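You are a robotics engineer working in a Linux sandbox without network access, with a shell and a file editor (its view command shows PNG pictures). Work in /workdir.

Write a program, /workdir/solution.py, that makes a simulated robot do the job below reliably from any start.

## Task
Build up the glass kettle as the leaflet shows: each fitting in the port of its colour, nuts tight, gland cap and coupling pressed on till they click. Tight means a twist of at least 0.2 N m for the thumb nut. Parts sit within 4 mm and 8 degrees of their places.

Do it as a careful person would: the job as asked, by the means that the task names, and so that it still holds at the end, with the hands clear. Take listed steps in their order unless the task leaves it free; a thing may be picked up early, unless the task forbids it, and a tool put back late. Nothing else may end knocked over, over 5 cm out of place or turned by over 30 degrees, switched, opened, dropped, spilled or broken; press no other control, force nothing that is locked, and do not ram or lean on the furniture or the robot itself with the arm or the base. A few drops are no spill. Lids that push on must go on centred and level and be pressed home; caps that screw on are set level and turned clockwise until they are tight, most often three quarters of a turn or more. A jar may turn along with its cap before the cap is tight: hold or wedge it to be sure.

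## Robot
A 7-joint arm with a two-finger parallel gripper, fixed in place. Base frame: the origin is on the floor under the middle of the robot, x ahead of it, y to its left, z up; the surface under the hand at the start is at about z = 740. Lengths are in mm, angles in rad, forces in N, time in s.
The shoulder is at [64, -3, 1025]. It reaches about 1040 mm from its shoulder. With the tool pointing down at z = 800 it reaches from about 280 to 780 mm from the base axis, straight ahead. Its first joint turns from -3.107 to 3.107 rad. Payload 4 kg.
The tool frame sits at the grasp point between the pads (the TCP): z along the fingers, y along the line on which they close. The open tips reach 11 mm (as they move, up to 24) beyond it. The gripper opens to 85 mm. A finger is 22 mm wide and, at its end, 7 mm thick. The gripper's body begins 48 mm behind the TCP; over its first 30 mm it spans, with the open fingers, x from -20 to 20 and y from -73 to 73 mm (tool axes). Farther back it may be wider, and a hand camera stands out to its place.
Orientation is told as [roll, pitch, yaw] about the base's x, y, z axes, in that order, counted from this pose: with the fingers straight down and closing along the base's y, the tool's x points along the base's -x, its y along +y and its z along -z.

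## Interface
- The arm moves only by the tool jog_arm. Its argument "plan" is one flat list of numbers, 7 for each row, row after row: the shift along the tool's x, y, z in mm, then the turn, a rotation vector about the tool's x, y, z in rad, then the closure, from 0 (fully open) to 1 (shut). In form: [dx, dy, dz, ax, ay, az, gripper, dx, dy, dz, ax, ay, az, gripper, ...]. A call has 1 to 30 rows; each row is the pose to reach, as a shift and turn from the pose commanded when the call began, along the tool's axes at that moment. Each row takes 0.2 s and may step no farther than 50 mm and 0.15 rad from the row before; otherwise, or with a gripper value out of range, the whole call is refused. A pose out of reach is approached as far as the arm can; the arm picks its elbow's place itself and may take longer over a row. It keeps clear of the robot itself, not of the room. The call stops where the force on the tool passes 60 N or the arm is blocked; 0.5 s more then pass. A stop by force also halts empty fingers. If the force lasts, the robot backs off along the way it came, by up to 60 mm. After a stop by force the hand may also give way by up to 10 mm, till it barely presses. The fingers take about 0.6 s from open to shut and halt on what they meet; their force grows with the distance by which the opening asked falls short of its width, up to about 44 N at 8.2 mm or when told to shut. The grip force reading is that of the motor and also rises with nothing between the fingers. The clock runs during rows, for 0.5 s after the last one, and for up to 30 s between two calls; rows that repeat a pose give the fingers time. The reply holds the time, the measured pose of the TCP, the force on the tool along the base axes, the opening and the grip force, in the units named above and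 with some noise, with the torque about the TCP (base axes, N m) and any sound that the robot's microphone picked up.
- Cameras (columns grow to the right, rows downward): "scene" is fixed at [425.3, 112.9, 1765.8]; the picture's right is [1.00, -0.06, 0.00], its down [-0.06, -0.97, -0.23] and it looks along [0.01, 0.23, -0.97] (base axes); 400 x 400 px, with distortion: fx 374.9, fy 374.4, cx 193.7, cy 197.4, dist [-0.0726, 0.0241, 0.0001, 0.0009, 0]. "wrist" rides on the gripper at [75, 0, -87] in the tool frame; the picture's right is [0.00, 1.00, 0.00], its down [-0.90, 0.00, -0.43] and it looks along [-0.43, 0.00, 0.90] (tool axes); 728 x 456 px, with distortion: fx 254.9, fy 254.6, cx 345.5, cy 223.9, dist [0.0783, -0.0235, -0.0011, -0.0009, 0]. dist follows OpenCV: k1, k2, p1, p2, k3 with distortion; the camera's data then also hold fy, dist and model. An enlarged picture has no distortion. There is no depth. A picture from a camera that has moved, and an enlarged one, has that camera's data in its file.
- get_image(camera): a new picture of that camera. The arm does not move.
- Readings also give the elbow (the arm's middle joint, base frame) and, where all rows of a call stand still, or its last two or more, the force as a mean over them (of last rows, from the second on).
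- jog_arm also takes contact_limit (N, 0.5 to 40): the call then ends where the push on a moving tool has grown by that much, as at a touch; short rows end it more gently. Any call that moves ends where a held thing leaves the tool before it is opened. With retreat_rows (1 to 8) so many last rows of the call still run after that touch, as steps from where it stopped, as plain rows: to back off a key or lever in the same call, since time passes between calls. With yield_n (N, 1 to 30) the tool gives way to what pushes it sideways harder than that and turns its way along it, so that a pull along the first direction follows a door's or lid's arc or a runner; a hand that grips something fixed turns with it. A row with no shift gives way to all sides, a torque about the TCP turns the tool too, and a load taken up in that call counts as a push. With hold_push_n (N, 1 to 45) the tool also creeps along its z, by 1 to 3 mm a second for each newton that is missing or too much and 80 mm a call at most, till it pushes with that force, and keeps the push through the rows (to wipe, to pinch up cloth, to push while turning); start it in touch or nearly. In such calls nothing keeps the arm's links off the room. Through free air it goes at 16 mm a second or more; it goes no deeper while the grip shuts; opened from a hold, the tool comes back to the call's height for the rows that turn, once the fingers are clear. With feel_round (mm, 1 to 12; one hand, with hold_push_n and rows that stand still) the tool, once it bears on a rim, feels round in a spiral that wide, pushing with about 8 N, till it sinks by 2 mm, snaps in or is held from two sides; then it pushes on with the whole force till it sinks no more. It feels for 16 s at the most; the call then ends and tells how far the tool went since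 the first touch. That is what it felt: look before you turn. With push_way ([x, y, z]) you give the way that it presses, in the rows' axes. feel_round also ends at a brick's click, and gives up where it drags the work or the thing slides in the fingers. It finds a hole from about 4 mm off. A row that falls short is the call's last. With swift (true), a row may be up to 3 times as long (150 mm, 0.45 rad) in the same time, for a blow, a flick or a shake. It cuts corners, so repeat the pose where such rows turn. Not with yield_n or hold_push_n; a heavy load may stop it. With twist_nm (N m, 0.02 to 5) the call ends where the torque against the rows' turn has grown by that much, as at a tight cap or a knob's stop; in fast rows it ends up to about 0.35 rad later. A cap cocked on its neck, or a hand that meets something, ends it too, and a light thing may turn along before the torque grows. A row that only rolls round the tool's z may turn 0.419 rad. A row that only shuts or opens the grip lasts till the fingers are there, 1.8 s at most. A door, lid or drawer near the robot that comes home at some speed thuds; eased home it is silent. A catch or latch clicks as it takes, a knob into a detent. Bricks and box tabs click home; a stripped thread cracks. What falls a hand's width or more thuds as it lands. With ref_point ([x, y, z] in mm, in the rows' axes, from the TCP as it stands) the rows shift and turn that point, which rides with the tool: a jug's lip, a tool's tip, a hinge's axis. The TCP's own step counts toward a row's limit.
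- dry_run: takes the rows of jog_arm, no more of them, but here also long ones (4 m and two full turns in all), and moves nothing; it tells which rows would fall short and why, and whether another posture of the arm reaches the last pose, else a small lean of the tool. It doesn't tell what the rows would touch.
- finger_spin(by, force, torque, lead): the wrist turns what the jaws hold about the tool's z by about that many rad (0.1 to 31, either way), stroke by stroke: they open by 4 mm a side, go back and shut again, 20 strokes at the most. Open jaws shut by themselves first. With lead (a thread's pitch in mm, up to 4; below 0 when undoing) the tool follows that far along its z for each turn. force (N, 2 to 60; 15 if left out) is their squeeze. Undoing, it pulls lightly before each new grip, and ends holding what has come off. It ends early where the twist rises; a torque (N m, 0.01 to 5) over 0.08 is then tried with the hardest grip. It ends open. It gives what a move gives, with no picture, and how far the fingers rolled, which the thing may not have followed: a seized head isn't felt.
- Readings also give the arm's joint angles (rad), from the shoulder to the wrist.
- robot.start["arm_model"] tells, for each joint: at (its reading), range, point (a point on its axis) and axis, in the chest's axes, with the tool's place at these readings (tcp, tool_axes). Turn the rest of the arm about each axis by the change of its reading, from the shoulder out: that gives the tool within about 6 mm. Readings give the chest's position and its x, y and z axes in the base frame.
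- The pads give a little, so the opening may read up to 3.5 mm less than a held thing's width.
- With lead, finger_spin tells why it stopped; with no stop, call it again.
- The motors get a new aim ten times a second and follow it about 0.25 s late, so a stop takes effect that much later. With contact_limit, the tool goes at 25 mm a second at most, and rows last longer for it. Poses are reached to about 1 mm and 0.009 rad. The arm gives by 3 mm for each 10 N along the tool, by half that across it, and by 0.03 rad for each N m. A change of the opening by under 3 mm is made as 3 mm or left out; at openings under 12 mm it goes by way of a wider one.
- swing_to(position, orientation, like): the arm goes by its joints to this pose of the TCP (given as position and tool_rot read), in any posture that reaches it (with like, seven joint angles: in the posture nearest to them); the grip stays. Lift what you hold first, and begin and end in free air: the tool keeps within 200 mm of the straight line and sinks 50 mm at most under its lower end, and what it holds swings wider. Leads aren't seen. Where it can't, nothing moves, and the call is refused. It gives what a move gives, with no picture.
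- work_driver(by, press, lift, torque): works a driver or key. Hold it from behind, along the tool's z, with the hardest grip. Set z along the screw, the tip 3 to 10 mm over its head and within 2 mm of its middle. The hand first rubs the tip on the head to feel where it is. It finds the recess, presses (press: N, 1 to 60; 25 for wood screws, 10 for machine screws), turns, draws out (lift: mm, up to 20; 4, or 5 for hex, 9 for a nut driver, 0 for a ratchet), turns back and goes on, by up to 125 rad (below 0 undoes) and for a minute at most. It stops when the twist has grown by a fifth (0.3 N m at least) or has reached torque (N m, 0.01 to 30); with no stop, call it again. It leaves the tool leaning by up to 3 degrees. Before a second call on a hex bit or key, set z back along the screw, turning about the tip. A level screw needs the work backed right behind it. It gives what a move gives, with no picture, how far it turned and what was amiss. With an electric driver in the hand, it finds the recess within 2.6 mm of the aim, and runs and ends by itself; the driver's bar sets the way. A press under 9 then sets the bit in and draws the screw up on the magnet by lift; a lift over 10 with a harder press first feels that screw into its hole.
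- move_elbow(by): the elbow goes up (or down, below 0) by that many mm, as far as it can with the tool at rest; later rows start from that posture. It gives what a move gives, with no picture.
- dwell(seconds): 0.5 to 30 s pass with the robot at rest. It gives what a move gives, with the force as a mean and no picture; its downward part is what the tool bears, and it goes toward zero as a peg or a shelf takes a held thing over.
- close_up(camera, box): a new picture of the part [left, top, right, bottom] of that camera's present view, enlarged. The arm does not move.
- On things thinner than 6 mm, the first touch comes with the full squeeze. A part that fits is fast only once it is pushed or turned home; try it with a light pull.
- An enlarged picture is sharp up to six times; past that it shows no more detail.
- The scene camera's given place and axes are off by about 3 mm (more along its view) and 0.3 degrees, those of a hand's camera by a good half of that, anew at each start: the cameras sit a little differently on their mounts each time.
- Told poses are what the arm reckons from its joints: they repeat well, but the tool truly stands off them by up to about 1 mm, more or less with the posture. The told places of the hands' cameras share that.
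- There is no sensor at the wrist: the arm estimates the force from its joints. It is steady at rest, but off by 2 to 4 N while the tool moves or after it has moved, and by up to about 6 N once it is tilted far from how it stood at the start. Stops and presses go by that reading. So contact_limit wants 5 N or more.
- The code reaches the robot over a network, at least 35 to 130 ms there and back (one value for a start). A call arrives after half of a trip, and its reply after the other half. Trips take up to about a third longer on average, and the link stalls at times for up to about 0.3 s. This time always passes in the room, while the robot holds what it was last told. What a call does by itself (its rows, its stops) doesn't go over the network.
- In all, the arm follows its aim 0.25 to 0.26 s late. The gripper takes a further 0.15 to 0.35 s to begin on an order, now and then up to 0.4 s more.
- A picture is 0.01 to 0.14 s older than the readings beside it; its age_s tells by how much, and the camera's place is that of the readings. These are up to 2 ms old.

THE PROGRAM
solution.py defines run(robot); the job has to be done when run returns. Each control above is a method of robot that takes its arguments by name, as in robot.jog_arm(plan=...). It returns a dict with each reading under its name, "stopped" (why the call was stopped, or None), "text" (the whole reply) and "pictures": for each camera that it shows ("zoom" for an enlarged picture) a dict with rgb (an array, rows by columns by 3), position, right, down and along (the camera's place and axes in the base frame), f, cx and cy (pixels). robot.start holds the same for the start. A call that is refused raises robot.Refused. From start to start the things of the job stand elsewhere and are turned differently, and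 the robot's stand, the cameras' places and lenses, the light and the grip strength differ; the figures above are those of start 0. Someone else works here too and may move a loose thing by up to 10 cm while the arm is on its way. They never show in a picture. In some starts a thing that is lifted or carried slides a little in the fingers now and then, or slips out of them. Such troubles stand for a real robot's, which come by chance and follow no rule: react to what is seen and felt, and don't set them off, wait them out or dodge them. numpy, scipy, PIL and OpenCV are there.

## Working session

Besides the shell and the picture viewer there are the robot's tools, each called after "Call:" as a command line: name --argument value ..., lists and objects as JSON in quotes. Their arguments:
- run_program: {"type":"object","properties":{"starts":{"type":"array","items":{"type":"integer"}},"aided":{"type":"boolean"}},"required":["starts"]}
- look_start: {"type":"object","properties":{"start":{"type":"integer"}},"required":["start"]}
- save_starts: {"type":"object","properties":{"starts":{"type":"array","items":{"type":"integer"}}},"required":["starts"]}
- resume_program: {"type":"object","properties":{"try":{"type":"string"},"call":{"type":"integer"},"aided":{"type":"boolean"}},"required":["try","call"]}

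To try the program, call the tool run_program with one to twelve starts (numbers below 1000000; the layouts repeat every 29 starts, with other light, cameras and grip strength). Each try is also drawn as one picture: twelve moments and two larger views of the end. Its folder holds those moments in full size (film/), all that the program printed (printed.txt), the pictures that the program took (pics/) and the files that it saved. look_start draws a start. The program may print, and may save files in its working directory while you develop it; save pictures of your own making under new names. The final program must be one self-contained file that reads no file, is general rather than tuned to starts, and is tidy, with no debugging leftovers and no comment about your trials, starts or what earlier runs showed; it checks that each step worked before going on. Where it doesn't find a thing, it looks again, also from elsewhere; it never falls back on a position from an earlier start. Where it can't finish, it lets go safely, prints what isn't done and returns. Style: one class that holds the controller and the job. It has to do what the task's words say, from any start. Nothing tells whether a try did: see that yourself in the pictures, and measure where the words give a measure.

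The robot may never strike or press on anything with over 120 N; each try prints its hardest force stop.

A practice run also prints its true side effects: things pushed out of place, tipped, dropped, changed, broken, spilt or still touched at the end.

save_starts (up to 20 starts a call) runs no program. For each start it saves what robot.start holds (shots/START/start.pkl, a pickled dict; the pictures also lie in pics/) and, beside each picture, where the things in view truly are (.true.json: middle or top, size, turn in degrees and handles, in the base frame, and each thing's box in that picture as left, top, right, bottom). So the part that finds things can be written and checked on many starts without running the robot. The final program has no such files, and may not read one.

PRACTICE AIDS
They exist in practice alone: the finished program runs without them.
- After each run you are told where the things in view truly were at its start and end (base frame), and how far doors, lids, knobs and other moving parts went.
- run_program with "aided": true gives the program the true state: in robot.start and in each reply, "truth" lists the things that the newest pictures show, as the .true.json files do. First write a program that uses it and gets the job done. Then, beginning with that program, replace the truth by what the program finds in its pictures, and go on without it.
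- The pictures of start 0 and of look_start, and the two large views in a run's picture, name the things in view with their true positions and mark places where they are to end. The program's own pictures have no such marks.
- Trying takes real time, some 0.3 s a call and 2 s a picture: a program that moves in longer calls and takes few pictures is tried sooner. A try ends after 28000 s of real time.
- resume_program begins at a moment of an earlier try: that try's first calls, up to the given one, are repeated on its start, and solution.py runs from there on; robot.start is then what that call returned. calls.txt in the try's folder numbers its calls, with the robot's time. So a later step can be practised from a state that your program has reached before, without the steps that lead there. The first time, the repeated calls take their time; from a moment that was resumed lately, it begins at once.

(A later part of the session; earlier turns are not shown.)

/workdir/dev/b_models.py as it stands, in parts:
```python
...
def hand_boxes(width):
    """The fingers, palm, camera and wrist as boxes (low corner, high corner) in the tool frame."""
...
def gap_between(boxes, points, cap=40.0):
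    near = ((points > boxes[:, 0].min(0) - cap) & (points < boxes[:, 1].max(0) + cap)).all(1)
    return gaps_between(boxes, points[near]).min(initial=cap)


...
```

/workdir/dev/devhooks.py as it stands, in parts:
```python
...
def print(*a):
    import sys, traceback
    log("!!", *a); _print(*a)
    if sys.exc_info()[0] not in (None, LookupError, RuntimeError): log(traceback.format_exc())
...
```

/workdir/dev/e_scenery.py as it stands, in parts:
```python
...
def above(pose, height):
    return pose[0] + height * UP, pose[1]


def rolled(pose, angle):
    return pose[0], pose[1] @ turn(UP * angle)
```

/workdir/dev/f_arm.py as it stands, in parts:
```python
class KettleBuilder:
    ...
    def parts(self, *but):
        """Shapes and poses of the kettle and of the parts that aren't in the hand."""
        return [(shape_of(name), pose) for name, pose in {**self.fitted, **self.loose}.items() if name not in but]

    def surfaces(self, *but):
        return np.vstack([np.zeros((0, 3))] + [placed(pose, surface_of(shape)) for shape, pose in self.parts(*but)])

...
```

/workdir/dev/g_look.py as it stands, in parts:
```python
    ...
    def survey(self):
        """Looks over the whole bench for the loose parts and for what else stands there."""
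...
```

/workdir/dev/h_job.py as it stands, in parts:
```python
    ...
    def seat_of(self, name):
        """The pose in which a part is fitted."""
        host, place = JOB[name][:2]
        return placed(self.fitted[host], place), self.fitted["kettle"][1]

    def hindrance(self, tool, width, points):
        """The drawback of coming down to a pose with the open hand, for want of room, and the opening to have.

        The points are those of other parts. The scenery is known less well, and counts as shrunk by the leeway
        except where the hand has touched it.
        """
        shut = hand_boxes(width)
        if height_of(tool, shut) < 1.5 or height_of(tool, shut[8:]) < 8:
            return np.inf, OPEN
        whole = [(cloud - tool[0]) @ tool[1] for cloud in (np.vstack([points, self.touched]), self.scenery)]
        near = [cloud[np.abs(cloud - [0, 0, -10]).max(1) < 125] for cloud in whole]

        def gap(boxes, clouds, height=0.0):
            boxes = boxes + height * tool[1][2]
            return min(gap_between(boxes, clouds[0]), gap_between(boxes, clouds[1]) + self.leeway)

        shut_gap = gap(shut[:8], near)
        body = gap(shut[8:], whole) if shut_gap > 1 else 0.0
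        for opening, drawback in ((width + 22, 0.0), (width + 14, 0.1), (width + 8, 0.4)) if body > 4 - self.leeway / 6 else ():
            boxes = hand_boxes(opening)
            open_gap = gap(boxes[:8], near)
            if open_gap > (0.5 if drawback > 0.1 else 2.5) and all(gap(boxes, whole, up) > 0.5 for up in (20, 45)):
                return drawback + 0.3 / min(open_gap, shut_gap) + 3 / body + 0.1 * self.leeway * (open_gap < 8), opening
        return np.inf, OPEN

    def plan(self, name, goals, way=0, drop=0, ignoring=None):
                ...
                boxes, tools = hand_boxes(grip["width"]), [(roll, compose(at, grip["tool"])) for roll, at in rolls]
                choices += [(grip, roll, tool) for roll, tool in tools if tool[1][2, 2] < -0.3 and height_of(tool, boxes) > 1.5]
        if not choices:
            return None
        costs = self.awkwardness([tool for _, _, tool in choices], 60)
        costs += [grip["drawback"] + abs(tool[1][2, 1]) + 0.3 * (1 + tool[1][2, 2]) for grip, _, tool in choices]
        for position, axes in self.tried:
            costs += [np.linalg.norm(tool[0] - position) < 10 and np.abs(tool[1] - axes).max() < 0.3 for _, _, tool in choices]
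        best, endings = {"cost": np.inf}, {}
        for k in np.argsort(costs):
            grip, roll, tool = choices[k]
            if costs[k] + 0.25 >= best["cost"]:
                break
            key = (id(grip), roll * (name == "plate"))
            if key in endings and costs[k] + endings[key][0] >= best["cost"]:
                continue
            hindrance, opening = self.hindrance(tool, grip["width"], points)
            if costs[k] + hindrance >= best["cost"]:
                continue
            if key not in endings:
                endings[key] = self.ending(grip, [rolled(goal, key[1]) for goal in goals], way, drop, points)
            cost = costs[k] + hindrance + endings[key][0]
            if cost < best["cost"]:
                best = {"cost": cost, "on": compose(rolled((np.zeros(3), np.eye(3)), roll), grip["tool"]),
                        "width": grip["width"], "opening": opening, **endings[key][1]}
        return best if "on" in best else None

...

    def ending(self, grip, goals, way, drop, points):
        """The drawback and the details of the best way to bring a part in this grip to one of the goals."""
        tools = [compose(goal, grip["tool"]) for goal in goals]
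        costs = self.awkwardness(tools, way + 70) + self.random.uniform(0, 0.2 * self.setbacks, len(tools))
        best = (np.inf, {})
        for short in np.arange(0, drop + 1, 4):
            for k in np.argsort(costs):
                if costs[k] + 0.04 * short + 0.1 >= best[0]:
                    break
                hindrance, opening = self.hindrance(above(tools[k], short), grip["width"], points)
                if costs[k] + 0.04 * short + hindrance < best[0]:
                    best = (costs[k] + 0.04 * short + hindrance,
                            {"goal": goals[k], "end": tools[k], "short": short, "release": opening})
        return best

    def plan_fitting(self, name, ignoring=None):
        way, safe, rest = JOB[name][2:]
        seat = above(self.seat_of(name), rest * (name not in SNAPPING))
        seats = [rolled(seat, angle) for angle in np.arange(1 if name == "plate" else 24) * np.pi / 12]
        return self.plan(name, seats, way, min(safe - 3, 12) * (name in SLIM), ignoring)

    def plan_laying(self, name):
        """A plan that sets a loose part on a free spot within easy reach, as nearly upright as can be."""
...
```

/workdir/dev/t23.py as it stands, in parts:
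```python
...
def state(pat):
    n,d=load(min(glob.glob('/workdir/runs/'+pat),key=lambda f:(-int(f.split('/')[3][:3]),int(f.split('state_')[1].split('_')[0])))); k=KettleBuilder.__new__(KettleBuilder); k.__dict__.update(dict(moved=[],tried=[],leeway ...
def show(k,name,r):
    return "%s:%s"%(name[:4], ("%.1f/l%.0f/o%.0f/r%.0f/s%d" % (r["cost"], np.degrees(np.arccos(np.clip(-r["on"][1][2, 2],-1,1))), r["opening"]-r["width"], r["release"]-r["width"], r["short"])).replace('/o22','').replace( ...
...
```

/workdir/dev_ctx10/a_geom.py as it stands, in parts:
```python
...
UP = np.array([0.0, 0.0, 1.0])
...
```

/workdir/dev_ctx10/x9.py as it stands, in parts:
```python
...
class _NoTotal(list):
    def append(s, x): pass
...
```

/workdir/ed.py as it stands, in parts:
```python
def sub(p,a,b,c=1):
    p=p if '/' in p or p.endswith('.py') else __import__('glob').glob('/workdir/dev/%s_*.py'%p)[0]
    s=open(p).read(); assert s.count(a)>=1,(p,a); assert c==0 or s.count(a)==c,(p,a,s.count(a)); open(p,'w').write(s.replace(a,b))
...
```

```bash
cd /workdir && cat dev/x5.py dev/devhooks.py dev/t23.py; cat /tmp/t2.py; cat dev/t19.py | head -60
```

```text
def run(robot):
    k = begin(robot)
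    if _STATE is not None:
        k.find_kettle = k.survey = lambda: k.__dict__.pop("survey" if "find_kettle" not in k.__dict__ else "find_kettle")
        done, complete, tighten = set(k.fitted), k.complete, k.tighten_nuts
        KettleBuilder.complete = lambda s, name: None if name in done else complete(name)
        if "gland" in done or k.fitted.get("nut 3", (UP * 1e4,))[0][2] < k.seat_of("nut 3")[0][2] + 2: KettleBuilder.tighten_nuts = lambda s: None
    try:
        k.build()
    except _Stop:
        log("!! DEV LIMIT")
    except Exception:
        import traceback; log(traceback.format_exc())
    import resource; log("END clock", k.robot.clock, "cpu", time.process_time(), "mem", resource.getrusage(resource.RUSAGE_SELF).ru_maxrss // 1000)
import pickle, time
_LOG = open("log.txt", "w")
np.set_printoptions(suppress=True, linewidth=250, precision=2)
_T0 = time.time()
def log(*a):
    _LOG.write(" ".join(map(str, a)) + "\n"); _LOG.flush()
class _Spy:
    def __init__(s, r):
        s.r, s.start, s.Refused, s.n, s.clock, s.truth = r, r.start, r.Refused, 0, 0, None
    def __getattr__(s, name):
        def call(**kw):
            s.n += 1
            try:
                r = getattr(s.r, name)(**kw)
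            except s.r.Refused as e:
                log("  #%d" % s.n, name, "REFUSED", e); raise
            s.clock = r.get("clock", s.clock)
            if r.get("truth"): s.truth = r["truth"]
            if name == "close_up":
                log("  #%d pic" % s.n, kw["box"]); return r
            if name == "get_image": return r
            extra = {k: v for k, v in r.items() if k not in ("clock", "position", "tool_rot", "contact_force", "ft_torque", "width", "grasp_force", "joint angles", "elbow", "chest position", "chest axes", "text", "stopped", "pictures", "truth", "joints allow a turn about the tool's z of", "mean force") and not k.startswith("stopped in")}
            opts = {k: v for k, v in kw.items() if k not in ("plan", "position", "orientation", "like")}
            log("  #%d t%.0f r%.0f" % (s.n, s.clock, time.time() - _T0), name[:5], len(kw.get("plan", [])) // 7, opts or "", "p", r.get("position"), r.get("tool_rot"), "f", r.get("contact_force"), "tz", r.get("ft_torque")[2], "w", r.get("width"), r.get("grasp_force"), "q3 %.1f" % r["joint angles"][2], (r["stopped"] or "").replace("the force on the tool changed by as much as was asked; the commanded pose now lies on the row's line, as far along as the tool got", "TOUCH"), extra or "")
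            return r
        return call
def keep(name, view):
    v = {k: view[k] for k in ("gains", "f", "width", "centre", "eye", "axes", "tool") if k in view}
    v["jpg"] = cv2.imencode(".jpg", np.clip(view["rgb"], 0, 255).astype(np.uint8), [cv2.IMWRITE_JPEG_QUALITY, 97, cv2.IMWRITE_JPEG_SAMPLING_FACTOR, cv2.IMWRITE_JPEG_SAMPLING_FACTOR_444])[1]
    pickle.dump(v, open(name + ".pkl", "wb"))
import base64, zlib
def rv(R): return np.degrees(turn_of(R))
def dpose(a, b): return "d %s tilt %.1f" % (b[0] - a[0], np.degrees(angle_between(a[1][:, 2], b[1][:, 2])))
def save(k, tag):
    d = {a: b for a, b in k.__dict__.items() if a not in ("robot", "_last")}; d["lens"] = dict(d["lens"], rgb=np.zeros(d["lens"]["rgb"].shape, np.uint8))
    d["scenery"] = np.float32(d["scenery"]); pickle.dump((k.robot.n, d), open("state_%03d_%s.pkl" % (k.robot.n, tag.replace(" ", "")), "wb"))
    log("== state", k.robot.n, tag)
def begin(robot):
    robot = _Spy(robot)
    if _STATE is None: return KettleBuilder(robot)
    k = KettleBuilder.__new__(KettleBuilder); robot.n, d = pickle.loads(zlib.decompress(base64.b64decode(_STATE)))
    k.__dict__.update(dict(moved=[], tried=[], leeway=0.0, touched=np.zeros((0, 3))), **d); k.robot = robot
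    if "position" in robot.start: k.note(robot.start)
    return k
_print = print
def print(*a):
    import sys, traceback
    log("!!", *a); _print(*a)
    if sys.exc_info()[0] not in (None, LookupError, RuntimeError): log(traceback.format_exc())
def _wrap(name, after):
    f = getattr(KettleBuilder, name, None)
    if f is None: return
    def g(self, *a, **kw):
        t = time.process_time(); held = self.held and dict(self.held); r = f(self, *a, **kw); after(self, r, held, time.process_time() - t, *a, **kw); return r
    setattr(KettleBuilder, name, g)
def _pic(k, v, held, t, *a, **kw):
    keep("v%03d" % k.robot.n, v); v["n"] = k.robot.n; k._last = v
def _fits(shape, pose, views):
    pickle.dump((shape, pose, [v.get("n") for v in views]), open("fit%03d_%s.pkl" % (views[-1].get("n", 0), shape), "wb"))
_NAMES={'stirrer':'paddle stirrer','ring':'seal ring','plate':'head plate','gland':'stirrer gland','pocket':'thermometer pocket','thermometer':'stem thermometer','funnel':'dropping funnel','stopper':'funnel stopper','condenser':'coil condenser','nozzle':'vacuum nozzle','cap':'gland cap','coupling':'stirrer coupling','nut':'thumb nut'}
def _true(k, shape, pose):
    T = k.robot.truth
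    T = T.get("things", T.get("zoom", [])) if isinstance(T, dict) else T
    T = [t for t in T or [] if t.get("name") == _NAMES.get(shape)]
    if not T: return ""
    c = middle_of(shape, pose) + (pose[1] @ [0, 11, 0] if shape == "plate" else 0); t = min(T, key=lambda t: np.linalg.norm(c - t["centre"]))
    return "ERR %s %.0f" % ((c - t["centre"]).round(1), np.degrees(tilt_of(pose)) - t.get("tilt", 0))
def _like(shape, pose, views):
    return likeness(shape, pose[0][None], pose[1][None, :, 2], views)[0]
def _meas(k, r, held, t, name, pose, views, *a, **kw):
    if _QUIET: return
    K = k.fitted["kettle"]
    log("MEASURE", views[-1].get("n"), name, dpose(pose, r[0]), "rel", placed(inverse(K), r[0][0]), "tiltabs %.1f" % np.degrees(tilt_of(r[0])), "support %.2f" % r[1], _true(k, shape_of(name), r[0])); _fits(shape_of(name), r[0], views)
def _held(k, r, held, t, *a, **kw):
    pose = compose(k.tool, k.held["pose"]); sh = shape_of(held["name"]); g = placed(inverse(held["pose"]), UP * 16)
    sup = fit(sh, pose, [k._last], [1e-3] * 3 + [1e-5] * 3, 0, 0.4, 0.4)[1]
    log("HELD", k._last["n"], held["name"], placed(k.held["pose"], g) - UP * 16, rv(k.held["pose"][1] @ held["pose"][1].T), "support %.2f cpu %.1f" % (sup, t), _true(k, sh, pose), "was", _true(k, sh, compose(k.tool, held["pose"]))); _fits(sh, pose, [k._last])
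def _plan(k, r, held, t, name, *a, **kw):
    log("PLAN", name, r and "cost %.2f on %s lean %.0f pickz %.2f open %.0f rel %.0f short %d" % (r["cost"], r["on"][0], np.degrees(np.arccos(np.clip(-r["on"][1][2, 2], -1, 1))), (k.loose[name][1] @ r["on"][1])[2, 2], r["opening"], r["release"], r["short"]), "cpu %.1f" % t, "leeway %d" % k.leeway if k.leeway else "")
def _ident(k, r, held, t, *a, **kw):
    log("IDENT cpu %.0f" % t, {n: (middle_of(shape_of(n), p).round().astype(int).tolist(), int(np.degrees(tilt_of(p)))) for n, p in k.loose.items()})
def _ins(k, r, held, t, name, plan):
    log("INSERT", name, r, compose(k.tool, k.held["pose"])[0] - k.seat_of(name)[0])
_wrap("picture", _pic); _wrap("measure", _meas); _wrap("measure_held", _held); _wrap("plan", _plan); _wrap("identify", _ident); _wrap("insert", _ins)
def _judge(k, r, held, t, name, pose, views):
    if not _QUIET: log("JUDGE", name, [v["n"] for v in views], middle_of(shape_of(name), r[1]).round(), "tilt %.0f" % np.degrees(tilt_of(r[1])), "merit %.2f" % r[0])
    with open("judged.pkl", "ab") as f: pickle.dump((name, pose, [v["n"] for v in views], r), f)
_wrap("judge", _judge)
_wrap("candidates", lambda k, r, h, t, *a: log("CANDS cpu %.0f" % t, len(r)))
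_wrap("snap", lambda k, r, h, t: log("SNAP", k.clicked, k.force))
_wrap("check", lambda k, r, h, t, name, *a: log("CHECK", name, r and round(r, 2)))
_wrap("screw", lambda k, r, h, t, name, *a: log("SCREW", name, a, r))
_wrap("press", lambda k, r, h, t, name, *a: log("PRESS", name, k.clicked))
_wrap("lying_on", lambda k, r, h, t, name: r and log("LYING ON", name, r))
_wrap("complete", lambda k, r, h, t, name: save(k, name))
_wrap("tighten_nuts", lambda k, r, h, t: save(k, "tight"))
_wrap("survey", lambda k, r, h, t: (log("SURVEY cpu %.0f" % t, len(k.scenery), len(k.bare_spots)), save(k, "survey")))
_wrap("find_kettle", lambda k, r, h, t: log("KETTLE", k.fitted["kettle"][0], rv(k.fitted["kettle"][1]), k.mount * [1, 1, 1, 1e3, 1e3, 1e3]))
_QUIET = []
def _quiet(name):
    f = getattr(KettleBuilder, name)
    def g(self, *a):
        if name == "identify" and "plate" not in self.fitted and not self.loose and len(a[0]) > 5: pickle.dump((self.fitted["kettle"], self.mount, [v["n"] for v in a[0]], self.base), open("tour.pkl", "wb"))
        _QUIET.append(1)
        try: return f(self, *a)
        finally: _QUIET.pop()
    setattr(KettleBuilder, name, g)
_quiet("identify"); _quiet("judge_in"); _quiet("follow_kettle"); _wrap("follow_kettle", lambda k, r, h, t: log("FOLLOW", k.fitted["kettle"][0]))
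_TOTAL = []
class _Stop(BaseException): pass
def _limit(k, r, held, t):
    _TOTAL.append(1)
    if k.setbacks >= _MAX or len(_TOTAL) >= 3 * _MAX: raise _Stop()
_MAX = 7
_wrap("recover", _limit)
# offline planning from survey states
exec(open('/workdir/dev/dbg.py').read())
exec(''.join(open(f).read() for f in sorted(glob.glob('/workdir/dev/[f-h]_*.py'))))
def state(pat):
    n,d=load(min(glob.glob('/workdir/runs/'+pat),key=lambda f:(-int(f.split('/')[3][:3]),int(f.split('state_')[1].split('_')[0])))); k=KettleBuilder.__new__(KettleBuilder); k.__dict__.update(dict(moved=[],tried=[],leeway=0.,touched=np.zeros((0,3))),**d); return k
def show(k,name,r):
    return "%s:%s"%(name[:4], ("%.1f/l%.0f/o%.0f/r%.0f/s%d" % (r["cost"], np.degrees(np.arccos(np.clip(-r["on"][1][2, 2],-1,1))), r["opening"]-r["width"], r["release"]-r["width"], r["short"])).replace('/o22','').replace('/r22','').replace('/s0','').replace('/l0','') if r else 'NONE')
if __name__=='__main__':
  for s in sys.argv[1:]:
    k=state(f'*_start{s}/state_*survey.pkl'); out=[]; t0=time.process_time()
    for name in JOB:
        if name in k.loose:
            on=k.lying_on(name)
            for k.leeway in np.arange(0,19,3.):
                r=k.plan_fitting(name); tag=''
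                if not r and k.leeway>=6: r=k.plan_laying(name); tag='LAY'
                if r: break
            out.append(show(k,name,r)+(str(on) if on else '')+(' <<%s %d>>'%(tag,k.leeway) if k.leeway else ''))
            k.loose.pop(name)
        else: out.append(name+' UNSEEN')
        k.fitted[name]=k.seat_of(name)
    print(s,int(s)%29,' '.join(out),'cpu %.0f'%(time.process_time()-t0),flush=True)
exec(open('/workdir/dev/t19.py').read().split("if __name__")[0])
k,close,wide=offline(196); K=k.fitted['kettle']; J=k.judge_in
def j(*a):
    r=J(*a)
    if a[0]=='gland': print('  judged',round(r[0],2),middle_of('gland',r[1]).round(),round(np.degrees(tilt_of(r[1]))))
    return r
k.judge_in=j
k.identify(close,grid_round(placed(K,[0,-10,0]),K[1],420,300,2.5)); print(middle_of('gland',k.loose['gland']))
print(J('gland',(np.array([305,490,794.]),np.eye(3)),close)[0])
# offline identify on tours
exec(open('/workdir/dev/dbg.py').read())
exec(''.join(open(f).read() for f in sorted(glob.glob('/workdir/dev/[f-h]_*.py'))))
cv2.setNumThreads(1)
def err(n,pose,T):
    c=middle_of(n,pose)+(pose[1]@[0,11,0] if n=='plate' else 0)
    return min([(np.linalg.norm(c-t['centre']),abs(np.degrees(np.arccos(pose[1][2,2]))-t['tilt'])) for t in T if NAMES.get(t['name'])==n] or [(999,0)])
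def offline(s):
    K,close,wide,base=tour(s); k=KettleBuilder.__new__(KettleBuilder)
    k.__dict__.update(fitted={'kettle':K},loose={},missed=[],tried=[],setbacks=0,held=None,scenery=np.zeros((0,3)),base=base)
    return k,close,wide
if __name__=='__main__':
  for s in map(int,sys.argv[1:]):
    k,close,wide=offline(s); K=k.fitted['kettle']; J=[]; T=truth(s%29); t0=time.process_time()
    def judge(n,p,vs,f=k.judge):
        r=f(n,p,vs); J.append((n,p,[v['n'] for v in vs],r)); return r
    k.judge=judge
    k.identify(close,grid_round(placed(K,[0,-10,0]),K[1],420,300,2.5)); out=[]
    for n in list(MARKS)[:-1]:
        js=sorted([(j[3][0],err(n,j[3][1],T)) for j in J if j[0]==n],reverse=True); lim=8 if n=='condenser' else 5
        good=[j for j in js if j[1][0]<lim and j[1][1]<8]; bad=[j for j in js if j not in good]
        ch=[err(n,p,T) for q,p in k.loose.items() if shape_of(q)==n]
        ok=len(ch)==(3 if n=='nut' else 1) and all(e[0]<lim and e[1]<8 for e in ch)
        out.append('%s%s %s|%s'%('' if ok else '!!',n[:4],','.join('%.2f'%j[0] for j in good[:3 if n=='nut' else 1]),'%.2f%s'%(bad[0][0],'~' if bad[0][1][0]<25 else '') if bad else ''))
    print(s%29,' '.join(out).replace('0.','.'),'cpu %.0f'%(time.process_time()-t0),flush=True)
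    pickle.dump((J,k.loose),open(f'/tmp/J{s}.pkl','wb'))
```

```bash
cd /workdir && cp -r dev dev_ctx11 && cat ed.py && python3 - <<'E'
exec(open('/workdir/ed.py').read())
sub('h','''    def hindrance(self, tool, width, points):
        """The drawback of coming down to a pose with the open hand, for want of room, and the opening to have.

        The points are those of other parts. The scenery is known less well, and counts as shrunk by the leeway
        except where the hand has touched it.
        """''','''    def hindrance(self, tool, width, points, margin=0.0):
        """The drawback of coming down to a pose with the open hand, for want of room, and the opening to have.

        The points are those of other parts, which count as grown by the margin. The scenery is known less well,
        and counts as shrunk by the leeway except where the hand has touched it.
        """''')
sub('h','return min(gap_between(boxes, clouds[0]), gap_between(boxes, clouds[1]) + self.leeway)','return min(gap_between(boxes, clouds[0]) - margin, gap_between(boxes, clouds[1]) + self.leeway)')
sub('h','''                endings[key] = self.ending(grip, [rolled(goal, key[1]) for goal in goals], way, drop, points)
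''','''                endings[key] = self.ending(grip, [rolled(goal, key[1]) for goal in goals], way, drop, points, margin)
''')
sub('h','''        best, endings = {"cost": np.inf}, {}
''','''        best, endings = {"cost": np.inf}, {}
        margin = 8.0 * (name == "stirrer" and way > 0)  # it may lean, and the ring lies loose under the hand
''')
sub('h','def ending(self, grip, goals, way, drop, points):','def ending(self, grip, goals, way, drop, points, margin):')
sub('h','hindrance, opening = self.hindrance(above(tools[k], short), grip["width"], points)','hindrance, opening = self.hindrance(above(tools[k], short), grip["width"], points, margin)')
E
ls runs | sed 's/.*_start//' | sort -n | uniq | tr '\n' ' '; ls runs/*/state_*survey.pkl | wc -l; df -h /workdir | tail -1
```

```text
def sub(p,a,b,c=1):
    p=p if '/' in p or p.endswith('.py') else __import__('glob').glob('/workdir/dev/%s_*.py'%p)[0]
    s=open(p).read(); assert s.count(a)>=1,(p,a); assert c==0 or s.count(a)==c,(p,a,s.count(a)); open(p,'w').write(s.replace(a,b))
def span(p,a,b,new):
    p=p if '/' in p or p.endswith('.py') else __import__('glob').glob('/workdir/dev/%s_*.py'%p)[0]
    s=open(p).read(); assert s.count(a)==1,(p,a,s.count(a)); i=s.index(a); j=s.index(b,i+1) if b else len(s); open(p,'w').write(s[:i]+new+s[j:])
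0 1 2 3 4 8 9 13 17 19 21 22 27 29 30 31 33 37 42 58 59 60 61 62 63 64 65 66 67 68 69 70 71 72 73 74 75 76 77 78 79 80 81 82 83 84 85 86 97 98 99 100 101 102 103 104 116 117 118 119 120 121 122 123 145 146 147 148 149 150 151 152 153 154 156 163 164 165 177 180 183 184 185 186 188 194 195 196 124
/dev/vda        252G  5.8G   76G   8% /
```

```bash
cd /workdir && cat > dev/t41.py <<'E'
# stirrer plans by layout, with the clearance at the end
exec(open('/workdir/dev/t23.py').read().split("if __name__")[0])
import re
last={}
for f in sorted(glob.glob('/workdir/runs/*/state_*survey.pkl')):
    s=int(re.search(r'start(\d+)',f).group(1)); last[s%29]=s
for lay in map(int,sys.argv[1:]):
    s=last[lay]; k=state(f'*_start{s}/state_*survey.pkl'); t0=time.process_time()
    k.loose.pop('ring',None); k.fitted['ring']=k.seat_of('ring'); name='stirrer'; out=[]
    if name not in k.loose: print(lay,s,'unseen'); continue
    for rnd in range(3):
        k.leeway=0.; r=k.plan_fitting(name)
        if r:
            P=k.surfaces(name); e=above(r['end'],r['short']); c=(P-e[0])@e[1]
            out.append(show(k,name,r)+' at %.0f gap %.1f/%.1f'%(r['on'][0][2],gap_between(hand_boxes(r['width']),c),gap_between(hand_boxes(r['release']),c))); break
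        for k.leeway in np.arange(0,19,3.):
            r=k.plan_laying(name)
            if r: break
        if not r: out.append('NONE'); break
        out.append('LAY %.1f lw %d'%(r['cost'],k.leeway)); k.loose[name]=r['goal']
    print(lay,s,' -> '.join(out),'cpu %.0f'%(time.process_time()-t0),flush=True)
E
(OMP_NUM_THREADS=1 python3 dev/t41.py $(seq 0 14) > /tmp/a.txt 2>&1 &); OMP_NUM_THREADS=1 python3 dev/t41.py $(seq 15 28) > /tmp/b.txt 2>&1; sleep 15; cat /tmp/a.txt /tmp/b.txt
```

```text
0 145 LAY 2.0 lw 0 -> stir:1.7/l30/r14 at 108 gap 15.8/12.0 cpu 9
1 146 stir:2.7/l60/r14 at 106 gap 10.9/11.0 cpu 7
2 147 stir:1.3/l30 at 108 gap 15.4/11.2 cpu 6
3 177 stir:4.7/l90/r14 at 122 gap 12.5/12.5 cpu 13
4 149 stir:2.8/l45 at 138 gap 23.6/19.6 cpu 2
5 150 stir:2.4/l45 at 111 gap 16.0/11.2 cpu 4
6 180 stir:3.0/l60/r14 at 106 gap 10.9/11.0 cpu 6
7 152 stir:3.4/l45/r14 at 108 gap 14.6/10.7 cpu 6
8 153 LAY 1.5 lw 0 -> stir:2.0/l45/r14 at 108 gap 15.3/12.1 cpu 8
9 183 stir:4.2/l75/s4 at 135 gap 16.3/16.3 cpu 5
10 184 stir:4.4/l75/s4 at 132 gap 15.9/15.9 cpu 9
11 185 stir:5.6/l75/s4 at 131 gap 13.1/13.1 cpu 2
12 186 stir:5.0/l75/o8/s4 at 135 gap 17.5/17.5 cpu 9
13 100 stir:7.8/l90/o8 at 159 gap 16.6/16.6 cpu 5
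14 188 NONE cpu 6
15 102 stir:3.6/l60/r14/s4 at 105 gap 12.7/12.5 cpu 8
16 103 stir:2.6/l45/s4 at 108 gap 16.4/11.2 cpu 5
17 104 stir:3.5/l75/s4 at 135 gap 16.9/16.9 cpu 2
18 163 stir:4.6/l60/r14/s4 at 104 gap 11.8/11.6 cpu 5
19 164 stir:1.8/l45 at 111 gap 17.5/11.7 cpu 9
20 194 stir:3.2/l60/r14 at 106 gap 10.8/10.9 cpu 7
21 195 stir:2.4/l45 at 111 gap 16.0/11.2 cpu 7
22 196 LAY 1.9 lw 0 -> stir:1.7/l30/r14 at 108 gap 15.8/12.0 cpu 7
23 81 LAY 3.3 lw 0 -> stir:1.5/l30/r14 at 108 gap 15.8/12.0 cpu 6
24 82 stir:3.7/l45 at 138 gap 23.6/20.1 cpu 1
25 83 stir:3.6/l45/r14/s4 at 108 gap 15.0/13.3 cpu 7
26 84 stir:5.3/l75/s4 at 131 gap 13.1/13.1 cpu 3
27 85 stir:2.6/l45 at 111 gap 16.0/11.2 cpu 5
28 86 LAY 1.3 lw 0 -> stir:2.5/l45/r14 at 108 gap 15.3/12.1 cpu 12
```

```bash
cd /workdir && for m in 0 5; do sed "s/margin = 8.0/margin = $m.0/" dev/h_job.py > /tmp/h$m.py; sed "s#^import re#import re\nexec(''.join(open(f).read() for f in sorted(glob.glob('/workdir/dev/[f-g]_*.py'))+['/tmp/h$m.py']))#" dev/t41.py > /tmp/t41_$m.py; done; (OMP_NUM_THREADS=1 python3 /tmp/t41_0.py 1 3 6 7 9 10 11 12 13 14 15 17 18 20 25 26 > /tmp/a.txt 2>&1 &); OMP_NUM_THREADS=1 python3 /tmp/t41_5.py  1 3 6 7 9 10 11 12 13 14 15 17 18 20 25 26 > /tmp/b.txt 2>&1; sleep 5; paste /tmp/a.txt /tmp/b.txt | sed 's/cpu [0-9]*//g' | column -t -s$'\t'; grep -h "PLAN stirrer cost" runs/03[2-6]*/log.txt | cut -c1-120; grep -H "HELD.*stirrer" runs/03[2-6]*/log.txt | cut -c6-130
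```

```text
PLAN stirrer cost 4.30 on [-10.16  18.05 103.72] lean 60 pickz -0.65 open 32 rel 24 short 0 cpu 3.6 
PLAN stirrer cost 2.62 on [  0.69 -16.49 104.71] lean 75 pickz -0.92 open 32 rel 24 short 0 cpu 4.3 
PLAN stirrer cost 1.22 on [  0.1   -7.25 112.21] lean 30 pickz -0.50 open 32 rel 32 short 0 cpu 3.1 
PLAN stirrer cost 3.67 on [ -9.64  10.83 122.5 ] lean 90 pickz -0.76 open 32 rel 24 short 0 cpu 10.2 
PLAN stirrer cost 3.03 on [ -2.8  -16.87 137.54] lean 45 pickz -0.62 open 32 rel 32 short 0 cpu 2.4 
PLAN stirrer cost 3.08 on [ -1.17 -15.05 107.54] lean 45 pickz -0.62 open 32 rel 32 short 0 cpu 2.4 
PLAN stirrer cost 1.85 on [ -0.98 -12.52 137.27] lean 60 pickz -0.83 open 32 rel 32 short 0 cpu 2.1 
PLAN stirrer cost 2.54 on [ -2.68 -16.5  106.22] lean 60 pickz -0.79 open 32 rel 24 short 0 cpu 6.9 
PLAN stirrer cost 2.88 on [  3.73 -18.34 104.72] lean 60 pickz -0.77 open 32 rel 24 short 0 cpu 5.5 
PLAN stirrer cost 2.02 on [ -1.9  -12.41 107.27] lean 60 pickz -0.80 open 32 rel 24 short 0 cpu 5.8 
PLAN stirrer cost 3.42 on [ 0.28 14.   98.47] lean 75 pickz -0.93 open 32 rel 24 short 4 cpu 3.4 
PLAN stirrer cost 2.90 on [ -6.07 -17.7  104.72] lean 60 pickz -0.75 open 32 rel 24 short 0 cpu 5.3 
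PLAN stirrer cost 3.66 on [ -5.75 -17.59 104.71] lean 75 pickz -0.87 open 32 rel 24 short 0 cpu 2.5 
PLAN stirrer cost 2.79 on [  3.06 -18.25 104.71] lean 75 pickz -0.93 open 32 rel 24 short 0 cpu 4.1 
PLAN stirrer cost 1.64 on [ -3.3   9.7 110.6] lean 45 pickz -0.64 open 32 rel 32 short 0 cpu 8.5 
PLAN stirrer cost 2.26 on [ -1.9   16.4  104.71] lean 75 pickz -0.93 open 32 rel 24 short 0 cpu 5.2 
PLAN stirrer cost 1.40 on [-0.53 14.49 92.5 ] lean 90 pickz -1.00 open 32 rel 32 short 0 cpu 3.5 
PLAN stirrer cost 3.62 on [ -9.72  10.76 122.5 ] lean 90 pickz -0.76 open 32 rel 24 short 0 cpu 10.8 
PLAN stirrer cost 1.34 on [  0.18 -14.49  92.5 ] lean 90 pickz -0.99 open 32 rel 32 short 0 cpu 1.6 
PLAN stirrer cost 2.48 on [ -2.7  -16.49 109.72] lean 60 pickz -0.79 open 32 rel 32 short 4 cpu 6.1 
PLAN stirrer cost 2.92 on [ -6.06 -17.7  104.72] lean 60 pickz -0.75 open 32 rel 24 short 0 cpu 5.3 
PLAN stirrer cost 3.57 on [ 10.67   9.07 102.47] lean 75 pickz -0.68 open 32 rel 24 short 0 cpu 9.4 
PLAN stirrer cost 3.70 on [ -5.73 -17.6  108.21] lean 75 pickz -0.87 open 32 rel 24 short 0 cpu 3.0 
PLAN stirrer cost 3.20 on [  9.2  -13.96 109.72] lean 60 pickz -0.69 open 32 rel 32 short 4 cpu 8.6 
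PLAN stirrer cost 3.92 on [  6.74 -19.37 101.21] lean 75 pickz -0.80 open 32 rel 24 short 4 cpu 5.6 
PLAN stirrer cost 2.04 on [ -1.89  13.87 102.47] lean 75 pickz -0.93 open 32 rel 24 short 0 cpu 5.1 
PLAN stirrer cost 2.14 on [  1.77  15.   111.04] lean 45 pickz -0.62 open 32 rel 32 short 0 cpu 7.3 
PLAN stirrer cost 4.74 on [ -1.1  -16.46 103.5 ] lean 90 pickz -0.96 open 32 rel 18 short 4 cpu 2.4 
032_start145/log.txt:HELD 165 stirrer [1.   0.51 0.66] [-0.02 -1.56  0.03] support 0.75 cpu 4.0  was 
032_start146/log.txt:HELD 161 stirrer [ 0.98 -0.28  1.97] [ 0.   -1.68 -0.01] support 0.72 cpu 4.4  was 
032_start147/log.txt:HELD 210 stirrer [ 1.55 -0.25  0.78] [ 0. -8. -0.] support 0.51 cpu 3.9  was 
032_start148/log.txt:HELD 181 stirrer [ 2.18  0.54 -1.13] [-0.   -7.49  0.01] support 0.61 cpu 4.2  was 
032_start149/log.txt:HELD 153 stirrer [0.24 0.78 0.09] [-0.06  0.14  0.06] support 0.50 cpu 4.1  was 
032_start150/log.txt:HELD 173 stirrer [0.95 0.43 0.33] [-0.03  0.24  0.06] support 0.53 cpu 4.4  was 
032_start151/log.txt:HELD 201 stirrer [6.32 0.52 6.08] [-0.   -7.44  0.  ] support 0.75 cpu 3.4  was 
032_start152/log.txt:HELD 206 stirrer [ 0.68 -0.19  0.42] [ 0.   -1.83 -0.01] support 0.61 cpu 3.9  was 
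035_start153/log.txt:HELD 170 stirrer [ 1.53 -0.67  1.03] [ 0.02 -0.93 -0.07] support 0.59 cpu 4.1  was 
035_start154/log.txt:HELD 189 stirrer [2.   0.28 0.11] [ 0.   -2.28 -0.01] support 0.65 cpu 3.9  was 
035_start156/log.txt:HELD 160 stirrer [-0.83 -0.26  0.99] [ 0.01 -1.58 -0.03] support 0.60 cpu 4.0  was 
035_start163/log.txt:HELD 190 stirrer [ 1.42 -0.08  0.21] [ 0.01 -2.57 -0.02] support 0.56 cpu 4.2  was 
035_start164/log.txt:HELD 161 stirrer [ 1.36 -0.2   0.87] [ 0.03  0.04 -0.03] support 0.61 cpu 4.1  was 
035_start165/log.txt:HELD 169 stirrer [-1.25  0.52  0.69] [ 0.   -1.35 -0.01] support 0.63 cpu 4.1  was 
035_start177/log.txt:HELD 182 stirrer [-1.73  0.17 -1.75] [-0.    3.39 -0.01] support 0.65 cpu 4.2  was 
035_start180/log.txt:HELD 163 stirrer [0.87 0.26 0.5 ] [-0.02 -0.68  0.03] support 0.69 cpu 4.3  was 
036_start183/log.txt:HELD 187 stirrer [1.18 0.29 0.74] [-0.02 -1.17  0.03] support 0.70 cpu 4.1  was 
036_start183/log.txt:HELD 194 stirrer [-0.31 -0.04 -0.19] [ 0.01 -0.17 -0.01] support 0.67 cpu 4.2  was 
036_start184/log.txt:HELD 167 stirrer [-0.93  0.63 -0.61] [ 0.01 -2.17 -0.03] support 0.57 cpu 4.3  was 
036_start184/log.txt:HELD 174 stirrer [-0.6  -0.45 -0.4 ] [-0.01 -0.21  0.03] support 0.55 cpu 4.4  was 
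036_start185/log.txt:HELD 157 stirrer [ 1.9  -0.34 -1.15] [ 0.03 -3.23 -0.09] support 0.56 cpu 4.4  was 
036_start185/log.txt:HELD 164 stirrer [-0.28 -0.01 -0.15] [ 0.01 -0.51 -0.03] support 0.66 cpu 4.3  was 
036_start186/log.txt:HELD 162 stirrer [1.38 0.18 0.84] [ 0.01 -0.81 -0.02] support 0.67 cpu 4.2  was 
036_start186/log.txt:HELD 170 stirrer [0.14 0.38 0.09] [ 0.01  0.08 -0.02] support 0.66 cpu 4.4  was 
036_start188/log.txt:HELD 159 stirrer [-2.21 -0.49 -1.37] [-0.01 -0.01  0.05] support 0.59 cpu 4.5  was 
036_start188/log.txt:HELD 166 stirrer [4.11 0.64 1.71] [-0.01 -5.92  0.02] support 0.66 cpu 4.4  was 
036_start194/log.txt:HELD 167 stirrer [-5.14 -0.16  1.5 ] [-0.02  7.04  0.08] support 0.61 cpu 4.2  was 
036_start194/log.txt:HELD 174 stirrer [4.92 0.24 0.31] [-0.02 -8.88  0.08] support 0.58 cpu 4.2  was 
036_start195/log.txt:HELD 153 stirrer [ 1.08 -0.77  0.68] [ 0.03  0.12 -0.02] support 0.67 cpu 4.2  was 
036_start196/log.txt:HELD 177 stirrer [0.12 0.41 0.08] [-0.    0.69 -0.  ] support 0.76 cpu 4.3  was 
036_start196/log.txt:HELD 185 stirrer [ 2.93 -0.26  0.65] [ 0.   -2.02 -0.07] support 0.61 cpu 4.9  was bash: column: command not found
```

```bash
cd /workdir && paste /tmp/a.txt /tmp/b.txt | sed 's/cpu [0-9]*//g;s/stir://g'; ./L 036_start194 | grep -n -A14 "PLAN stirrer cost" | cut -c1-170 | head -50
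```

```text
1 146 2.4/l60/r14 at 106 gap 10.0/3.0 	1 146 2.5/l60 at 106 gap 10.9/10.4 
3 177 3.6/l90/r14 at 122 gap 7.6/3.0 	3 177 4.4/l90 at 122 gap 12.5/10.4 
6 180 2.5/l60/s4 at 110 gap 5.9/5.9 	6 180 2.8/l60 at 106 gap 10.9/10.4 
7 152 2.7/l60/r14 at 105 gap 9.8/2.9 	7 152 3.2/l45/s4 at 108 gap 13.6/9.9 
9 183 2.9/l60/r14 at 105 gap 9.8/2.9 	9 183 3.6/l60/r8 at 105 gap 9.8/5.9 
10 184 3.6/l75/r14 at 102 gap 3.0/2.9 	10 184 4.2/l75/s4 at 128 gap 12.1/12.1 
11 185 3.7/l75/r14 at 108 gap 7.7/3.0 	11 185 4.4/l75/r8 at 108 gap 7.7/6.0 
12 186 3.2/l60/s4 at 110 gap 5.9/5.9 	12 186 4.2/l60/r8 at 106 gap 9.9/5.9 
13 100 4.2/l90/r14 at 122 gap 7.6/3.0 	13 100 6.5/l90/r8 at 130 gap 9.6/6.0 
14 188 3.9/l75/r14/s4 at 101 gap 5.1/3.0 	14 188 4.8/l75/r8/s4 at 105 gap 8.1/6.0 
15 102 3.2/l75/r14 at 105 gap 4.8/3.0 	15 102 3.4/l60 at 105 gap 9.6/9.1 
17 104 3.3/l75 at 135 gap 13.1/13.1 	17 104 3.4/l75 at 135 gap 13.1/13.1 
18 163 2.8/l75/r14 at 105 gap 4.8/2.9 	18 163 3.6/l75/r8 at 108 gap 7.7/5.9 
20 194 2.0/l75/r14 at 102 gap 3.0/3.0 	20 194 3.0/l60 at 106 gap 10.8/10.0 
25 83 3.0/l60/s4 at 110 gap 5.9/5.9 	25 83 3.4/l45 at 108 gap 12.2/9.3 
26 84 4.9/l75 at 131 gap 9.2/9.2 	26 84 5.1/l75/s4 at 131 gap 13.1/13.1 
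89:PLAN stirrer cost 2.04 on [ -1.89  13.87 102.47] lean 75 pickz -0.93 open 32 rel 24 short 0 cpu 5.1 
90-PLAN coupling cost 0.57 on [ 0.    0.   28.76] lean 0 pickz -1.00 open 44 rel 44 short 0 cpu 0.9 
91-PLAN nut 2 cost 0.80 on [ 0.    0.   27.57] lean 0 pickz -1.00 open 47 rel 47 short 0 cpu 1.2 
92-PLAN nut 3 cost 0.78 on [ 0.    0.   27.57] lean 0 pickz -1.00 open 47 rel 47 short 0 cpu 1.3 
93-PLAN cap cost 0.92 on [ 0.    0.   25.53] lean 0 pickz -1.00 open 48 rel 48 short 0 cpu 1.0 
94-  #141 t187 j 1  p [554.9,-223.7,943.4] [-0.007,-0.003,2.716] f [1.0,1.7,-1.8] tz -0.1 w 32.1 0.2 q3 0.0  
95-  #142 t193 swing 0  p [684.4,-43.6,943.4] [-0.004,0.382,-1.772] f [0.5,0.4,-2.4] tz 0.01 w 32.1 0.0 q3 -0.0  
96-  #143 t194 j 3  p [683.8,-43.9,873.4] [-0.002,0.382,-1.763] f [0.9,-0.1,-1.1] tz 0.03 w 32.1 0.1 q3 -0.0  
97-  #145 t195 j 1  p [684.1,-44.4,908.4] [0.0,0.38,-1.763] f [0.5,1.3,-1.2] tz 0.11 w 32.1 0.0 q3 -0.0  
98-  #146 t197 swing 0  p [546.8,-17.4,908.7] [0.005,0.384,-1.761] f [1.6,-0.7,-1.8] tz 0.18 w 32.1 0.1 q3 -0.0  
99-  #147 t198 j 2  p [546.6,-15.3,873.5] [-0.007,0.378,-1.775] f [-0.2,0.0,0.9] tz 0.02 w 32.1 0.0 q3 -0.0  
100-  #149 t200 j 6  p [616.0,-30.0,833.3] [0.0,0.386,-1.764] f [1.6,1.0,1.9] tz 0.09 w 32.1 0.0 q3 -0.0  
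101-MEASURE 150 stirrer d [ 0.2   1.27 -1.21] tilt 0.6 rel [-297.05   79.48   25.35] tiltabs 96.2 support 0.75 
102-JUDGE stirrer [144,148,150] [618. -15. 756.] tilt 96 merit 1.14
103-MEASURE 150 stirrer d [ 0.49  1.41 -6.02] tilt 2.4 rel [-298.46   79.96   19.33] tiltabs 93.9 support 0.77 
```

```bash
cd /workdir && cp dev_ctx11/h_job.py dev/h_job.py && python3 - <<'E'
exec(open('/workdir/ed.py').read())
sub('h','''                endings[key] = self.ending(grip, [rolled(goal, key[1]) for goal in goals], way, drop, points)
''','''                endings[key] = self.ending(grip, [rolled(goal, key[1]) for goal in goals], way, drop, points + berth)
''')
sub('h','''        best, endings = {"cost": np.inf}, {}
''','''        best, endings = {"cost": np.inf}, {}
        berth = 6 * UP * (name == "stirrer" and way > 0)  # the ring lies loose under the hand
''')
E
(OMP_NUM_THREADS=1 python3 dev/t41.py 1 3 6 7 9 10 11 12  > /tmp/a.txt 2>&1 &); OMP_NUM_THREADS=1 python3 dev/t41.py 13 14 15 17 18 20 25 26 > /tmp/b.txt 2>&1; sleep 12; cat /tmp/a.txt /tmp/b.txt; grep -h -E "CHECK (plate|ring)|MEASURE.* plate" runs/03[2-6]*/log.txt | grep -B1 "CHECK plate" | grep -v "^--" | paste - - | sed 's/.*rel//' | cut -c1-100
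```

```text
1 146 stir:2.4/l60/r14 at 106 gap 10.0/3.0 cpu 6
3 177 stir:3.6/l90/r14 at 122 gap 7.6/3.0 cpu 11
6 180 stir:2.6/l60/r14 at 106 gap 10.0/3.0 cpu 6
7 152 stir:2.8/l60/r14 at 105 gap 9.8/2.9 cpu 6
9 183 stir:3.0/l60/r14 at 105 gap 9.8/2.9 cpu 4
10 184 stir:4.0/l75/r14/s4 at 105 gap 8.1/2.9 cpu 10
11 185 stir:3.8/l75/r14 at 108 gap 7.7/3.0 cpu 2
13 100 stir:4.2/l90/r14 at 122 gap 7.6/3.0 cpu 6
14 188 stir:4.2/l75/r14/s4 at 105 gap 8.1/3.0 cpu 5
15 102 stir:3.3/l60/r14 at 105 gap 9.8/3.0 cpu 8
17 104 stir:3.5/l75 at 135 gap 13.1/13.1 cpu 2
18 163 stir:3.0/l75/r14/s4 at 105 gap 7.9/2.9 cpu 4
20 194 stir:2.4/l75/r14 at 108 gap 7.7/3.0 cpu 6
25 83 stir:3.3/l45 at 108 gap 8.1/8.1 cpu 7
26 84 stir:5.2/l75/s4 at 131 gap 13.1/13.1 cpu 3
 [  0.61   0.31 112.31] tiltabs 0.0 support 0.61 	CHECK plate 0.31
 [  0.48  -0.15 112.33] tiltabs 0.1 support 0.59 	CHECK plate 0.33
 [  0.4   -0.33 111.63] tiltabs 0.2 support 0.59 	CHECK plate -0.37
 [ -0.56  -0.55 111.48] tiltabs 0.2 support 0.61 	CHECK plate -0.51
 [ -0.14   0.24 111.4 ] tiltabs 0.1 support 0.59 	CHECK plate -0.6
 [  0.52  -0.15 112.31] tiltabs 0.4 support 0.60 	CHECK plate 0.31
 [  0.68   0.77 112.71] tiltabs 0.2 support 0.57 	CHECK plate 0.71
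 [ -0.31  -0.14 111.74] tiltabs 0.2 support 0.62 	CHECK plate -0.26
 [ -0.64  -0.22 111.97] tiltabs 0.2 support 0.58 	CHECK plate -0.03
 [ -0.19  -0.56 112.37] tiltabs 0.2 support 0.57 	CHECK plate 0.37
 [  0.37   0.51 111.92] tiltabs 0.2 support 0.55 	CHECK plate -0.08
 [  0.33   0.11 111.78] tiltabs 0.2 support 0.58 	CHECK plate -0.22
 [ -0.56  -0.29 111.96] tiltabs 0.2 support 0.60 	CHECK plate -0.04
 [ -0.2    0.54 111.87] tiltabs 0.3 support 0.61 	CHECK plate -0.13
 [ -0.06  -0.17 111.76] tiltabs 0.0 support 0.60 	CHECK plate -0.24
 [  0.47  -0.32 111.4 ] tiltabs 0.1 support 0.62 	CHECK plate -0.6
 [ -0.43  -0.29 114.24] tiltabs 3.1 support 0.60 	CHECK plate 2.24
 [  0.17   0.16 111.75] tiltabs 0.1 support 0.58 	CHECK plate -0.25
 [ -0.5   -0.4  111.92] tiltabs 0.2 support 0.58 	CHECK plate -0.08
 [ -0.16  -0.55 112.14] tiltabs 0.2 support 0.58 	CHECK plate 0.14
 [ -0.42   0.13 111.98] tiltabs 0.2 support 0.61 	CHECK plate -0.02
 [  0.2    0.16 112.26] tiltabs 0.2 support 0.60 	CHECK plate 0.26
```

```bash
cd /workdir && grep -h -E "CHECK ring|MEASURE.* ring" runs/0[23]*/log.txt | grep -B4 "CHECK ring" | python3 -c "
import sys,re
blk=[];out=[]
for l in sys.stdin:
    if l.startswith('MEASURE'): blk.append(l)
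    elif l.startswith('CHECK'):
        b=max(blk,key=lambda s:float(re.search(r'support ([\d.]+)',s).group(1))); blk=[]
        r=re.search(r'rel \[(.*?)\] tiltabs ([\d.]+) support ([\d.]+)',b); v=list(map(float,r.group(1).split()))
        out.append('%.1f/%.1f/%s/%s'%((v[0]**2+v[1]**2)**.5,v[2]-100,r.group(2),r.group(3)))
print(' '.join(out))
"; grep -n "def in_kettle" -A6 dev/*.py | head; grep -n "def depth_in" -A14 dev/[a-e]_*.py; grep -n "^MARKS" -A8 dev/d_find.py; grep -n "state\|INSERT\|CHECK" runs/036_start184/log.txt | head -20
```

```text
0.2/-0.2/0.1/0.95 0.9/-0.0/0.1/0.97 0.6/-0.1/0.1/0.96 1.1/0.0/0.2/0.97 0.2/-0.3/0.2/0.96 0.5/-0.0/0.3/0.96 0.2/-0.1/0.1/0.97 0.6/-0.0/0.1/0.95 0.7/-0.5/0.2/0.96 1.1/0.4/0.3/0.96 0.8/0.2/0.2/0.96 0.6/0.4/0.3/0.96 0.2/0.2/0.1/0.96 1.1/0.1/0.1/0.95 0.6/0.2/0.3/0.96 0.3/0.1/0.0/0.95 0.4/0.1/0.2/0.96 0.8/0.2/0.3/0.96 0.7/-0.1/0.2/0.96 1.0/-0.6/0.2/0.96 0.5/-0.2/0.4/0.95 0.3/-0.1/0.0/0.96 0.3/0.0/0.0/0.96 1.0/0.2/0.0/0.96 1.2/-0.3/0.1/0.95 0.6/-0.3/0.2/0.96 0.3/0.2/0.1/0.96 0.6/0.1/0.1/0.95 0.7/-0.1/0.1/0.95 0.4/-0.2/0.1/0.97 241.2/-100.2/0.3/0.90 0.4/-0.0/0.1/0.96 0.4/-0.1/0.1/0.96 0.1/0.1/0.1/0.95 0.5/-0.1/0.1/0.96 0.6/-0.2/0.4/0.96 0.3/0.1/0.4/0.95 0.7/-0.3/0.2/0.96 1.2/-0.1/0.2/0.96 223.0/-100.3/0.1/0.90 0.5/0.0/0.3/0.97 0.3/-0.0/0.1/0.96 0.4/-0.2/0.2/0.95 0.4/0.1/0.2/0.95 0.3/-0.1/0.1/0.96 0.8/0.0/0.1/0.96 1.1/-0.1/0.2/0.96 0.9/0.1/0.1/0.96 1.0/0.1/0.2/0.96 0.7/-0.2/0.2/0.96 0.3/0.3/0.1/0.95 0.6/-0.2/0.1/0.95 1.1/-0.0/0.2/0.95 0.8/-0.1/0.1/0.96 0.3/-0.1/0.2/0.95 0.7/-0.4/0.2/0.95
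dev/d_find.py:178:def in_kettle(kettle, pose):
dev/d_find.py-179-    return np.linalg.norm((pose[0] - kettle[0])[:2]) < 45
dev/d_find.py-180-
dev/d_find.py-181-
dev/d_find.py-182-def leaning_in(kettle, views):
dev/d_find.py-183-    """The likeliest poses of the stirrer, if it leans on the ring inside the kettle."""
dev/d_find.py-184-    floor = [(x, y, 28) for x, y in itertools.product(range(-36, 37, 6), repeat=2) if np.hypot(x, y) < 38]
dev/d_find.py:195:def depth_in(shape, pose, points):
dev/d_find.py-196-    """How deep points lie within a shape's outer surface; below zero outside of it."""
dev/d_find.py-197-    local = placed(inverse(pose), points)[..., None, :]
dev/d_find.py-198-    x, y, r0, h0, r1, h1, _ = SHAPES[shape].T
dev/d_find.py-199-    height = np.clip(local[..., 2], np.minimum(h0, h1), np.maximum(h0, h1))
dev/d_find.py-200-    share = (height - h0) / (h1 - h0)
dev/d_find.py-201-    radius = np.where(np.abs(h1 - h0) < 0.1, np.maximum(r0, r1), r0 + share * (r1 - r0))
dev/d_find.py-202-    across = np.hypot(local[..., 0] - x, local[..., 1] - y)
dev/d_find.py-203-    depth = np.where(shape == "ring", 8 - np.abs(across - 52), radius - across)
dev/d_find.py-204-    outside = np.hypot(np.minimum(depth, 0), local[..., 2] - height)
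dev/d_find.py-205-    return np.where(outside > 0, -outside, depth).max(-1)
dev/d_find.py-206-
dev/d_find.py-207-
dev/d_find.py-208-def views_of(point, views, kettle, count):
dev/d_find.py-209-    """The views that show a point best."""
5:MARKS = {
6-    "plate": (10, 1.2, ((DARK_MAP, 50, 59, 1), (DARK_MAP, 66, 80, -0.7), (RED_MAP, 22, 52, 3),
7-                        (YELLOW_MAP, 22, 52, 3), (BLUE_MAP, 22, 52, 3))),
8-    "ring": (12, 1.6, ((RED_MAP, 45, 59, 1), (RED_MAP, 30, 41, -0.5), (RED_MAP, 63, 72, -0.5))),
9-    "coupling": (13, 1.6, ((GREEN_MAP, 0, 10, 1), (GREEN_MAP, 16, 22, -1))),
10-    "stopper": (23, 1.7, ((YELLOW_MAP, 0, 10, 1), (YELLOW_MAP, 16, 22, -1))),
11-    "nozzle": (24, 1.6, ((BLUE_MAP, 0, 10, 1), (BLUE_MAP, 16, 22, -1))),
12-    "funnel": (38.5, 1.38, ((YELLOW_MAP, 0, 10, 1), (YELLOW_MAP, 16, 22, -1))),
13-    "pocket": (78, 1.5, ((RED_MAP, 0, 10, 1), (RED_MAP, 16, 22, -1))),
113:== state 109 survey
146:INSERT ring True [0.37 0.53 0.78]
157:CHECK ring -0.24
158:== state 139 ring
211:INSERT stirrer True [ 0.19 -0.53  0.81]
221:CHECK stirrer 1.81
222:== state 190 stirrer
257:INSERT plate True [0.01 0.35 3.3 ]
271:CHECK plate 2.24
272:== state 224 plate
304:INSERT nut 1 True [0.44 0.59 8.31]
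315:CHECK nut 1 7.04
316:== state 253 nut 1
348:INSERT nut 2 True [-0.87  1.    6.13]
359:CHECK nut 2 7.73
360:== state 282 nut 2
399:INSERT nut 3 True [-0.23  1.23  7.52]
412:CHECK nut 3 7.03
413:== state 314 nut 3
594:CHECK nut 1 3.83
```

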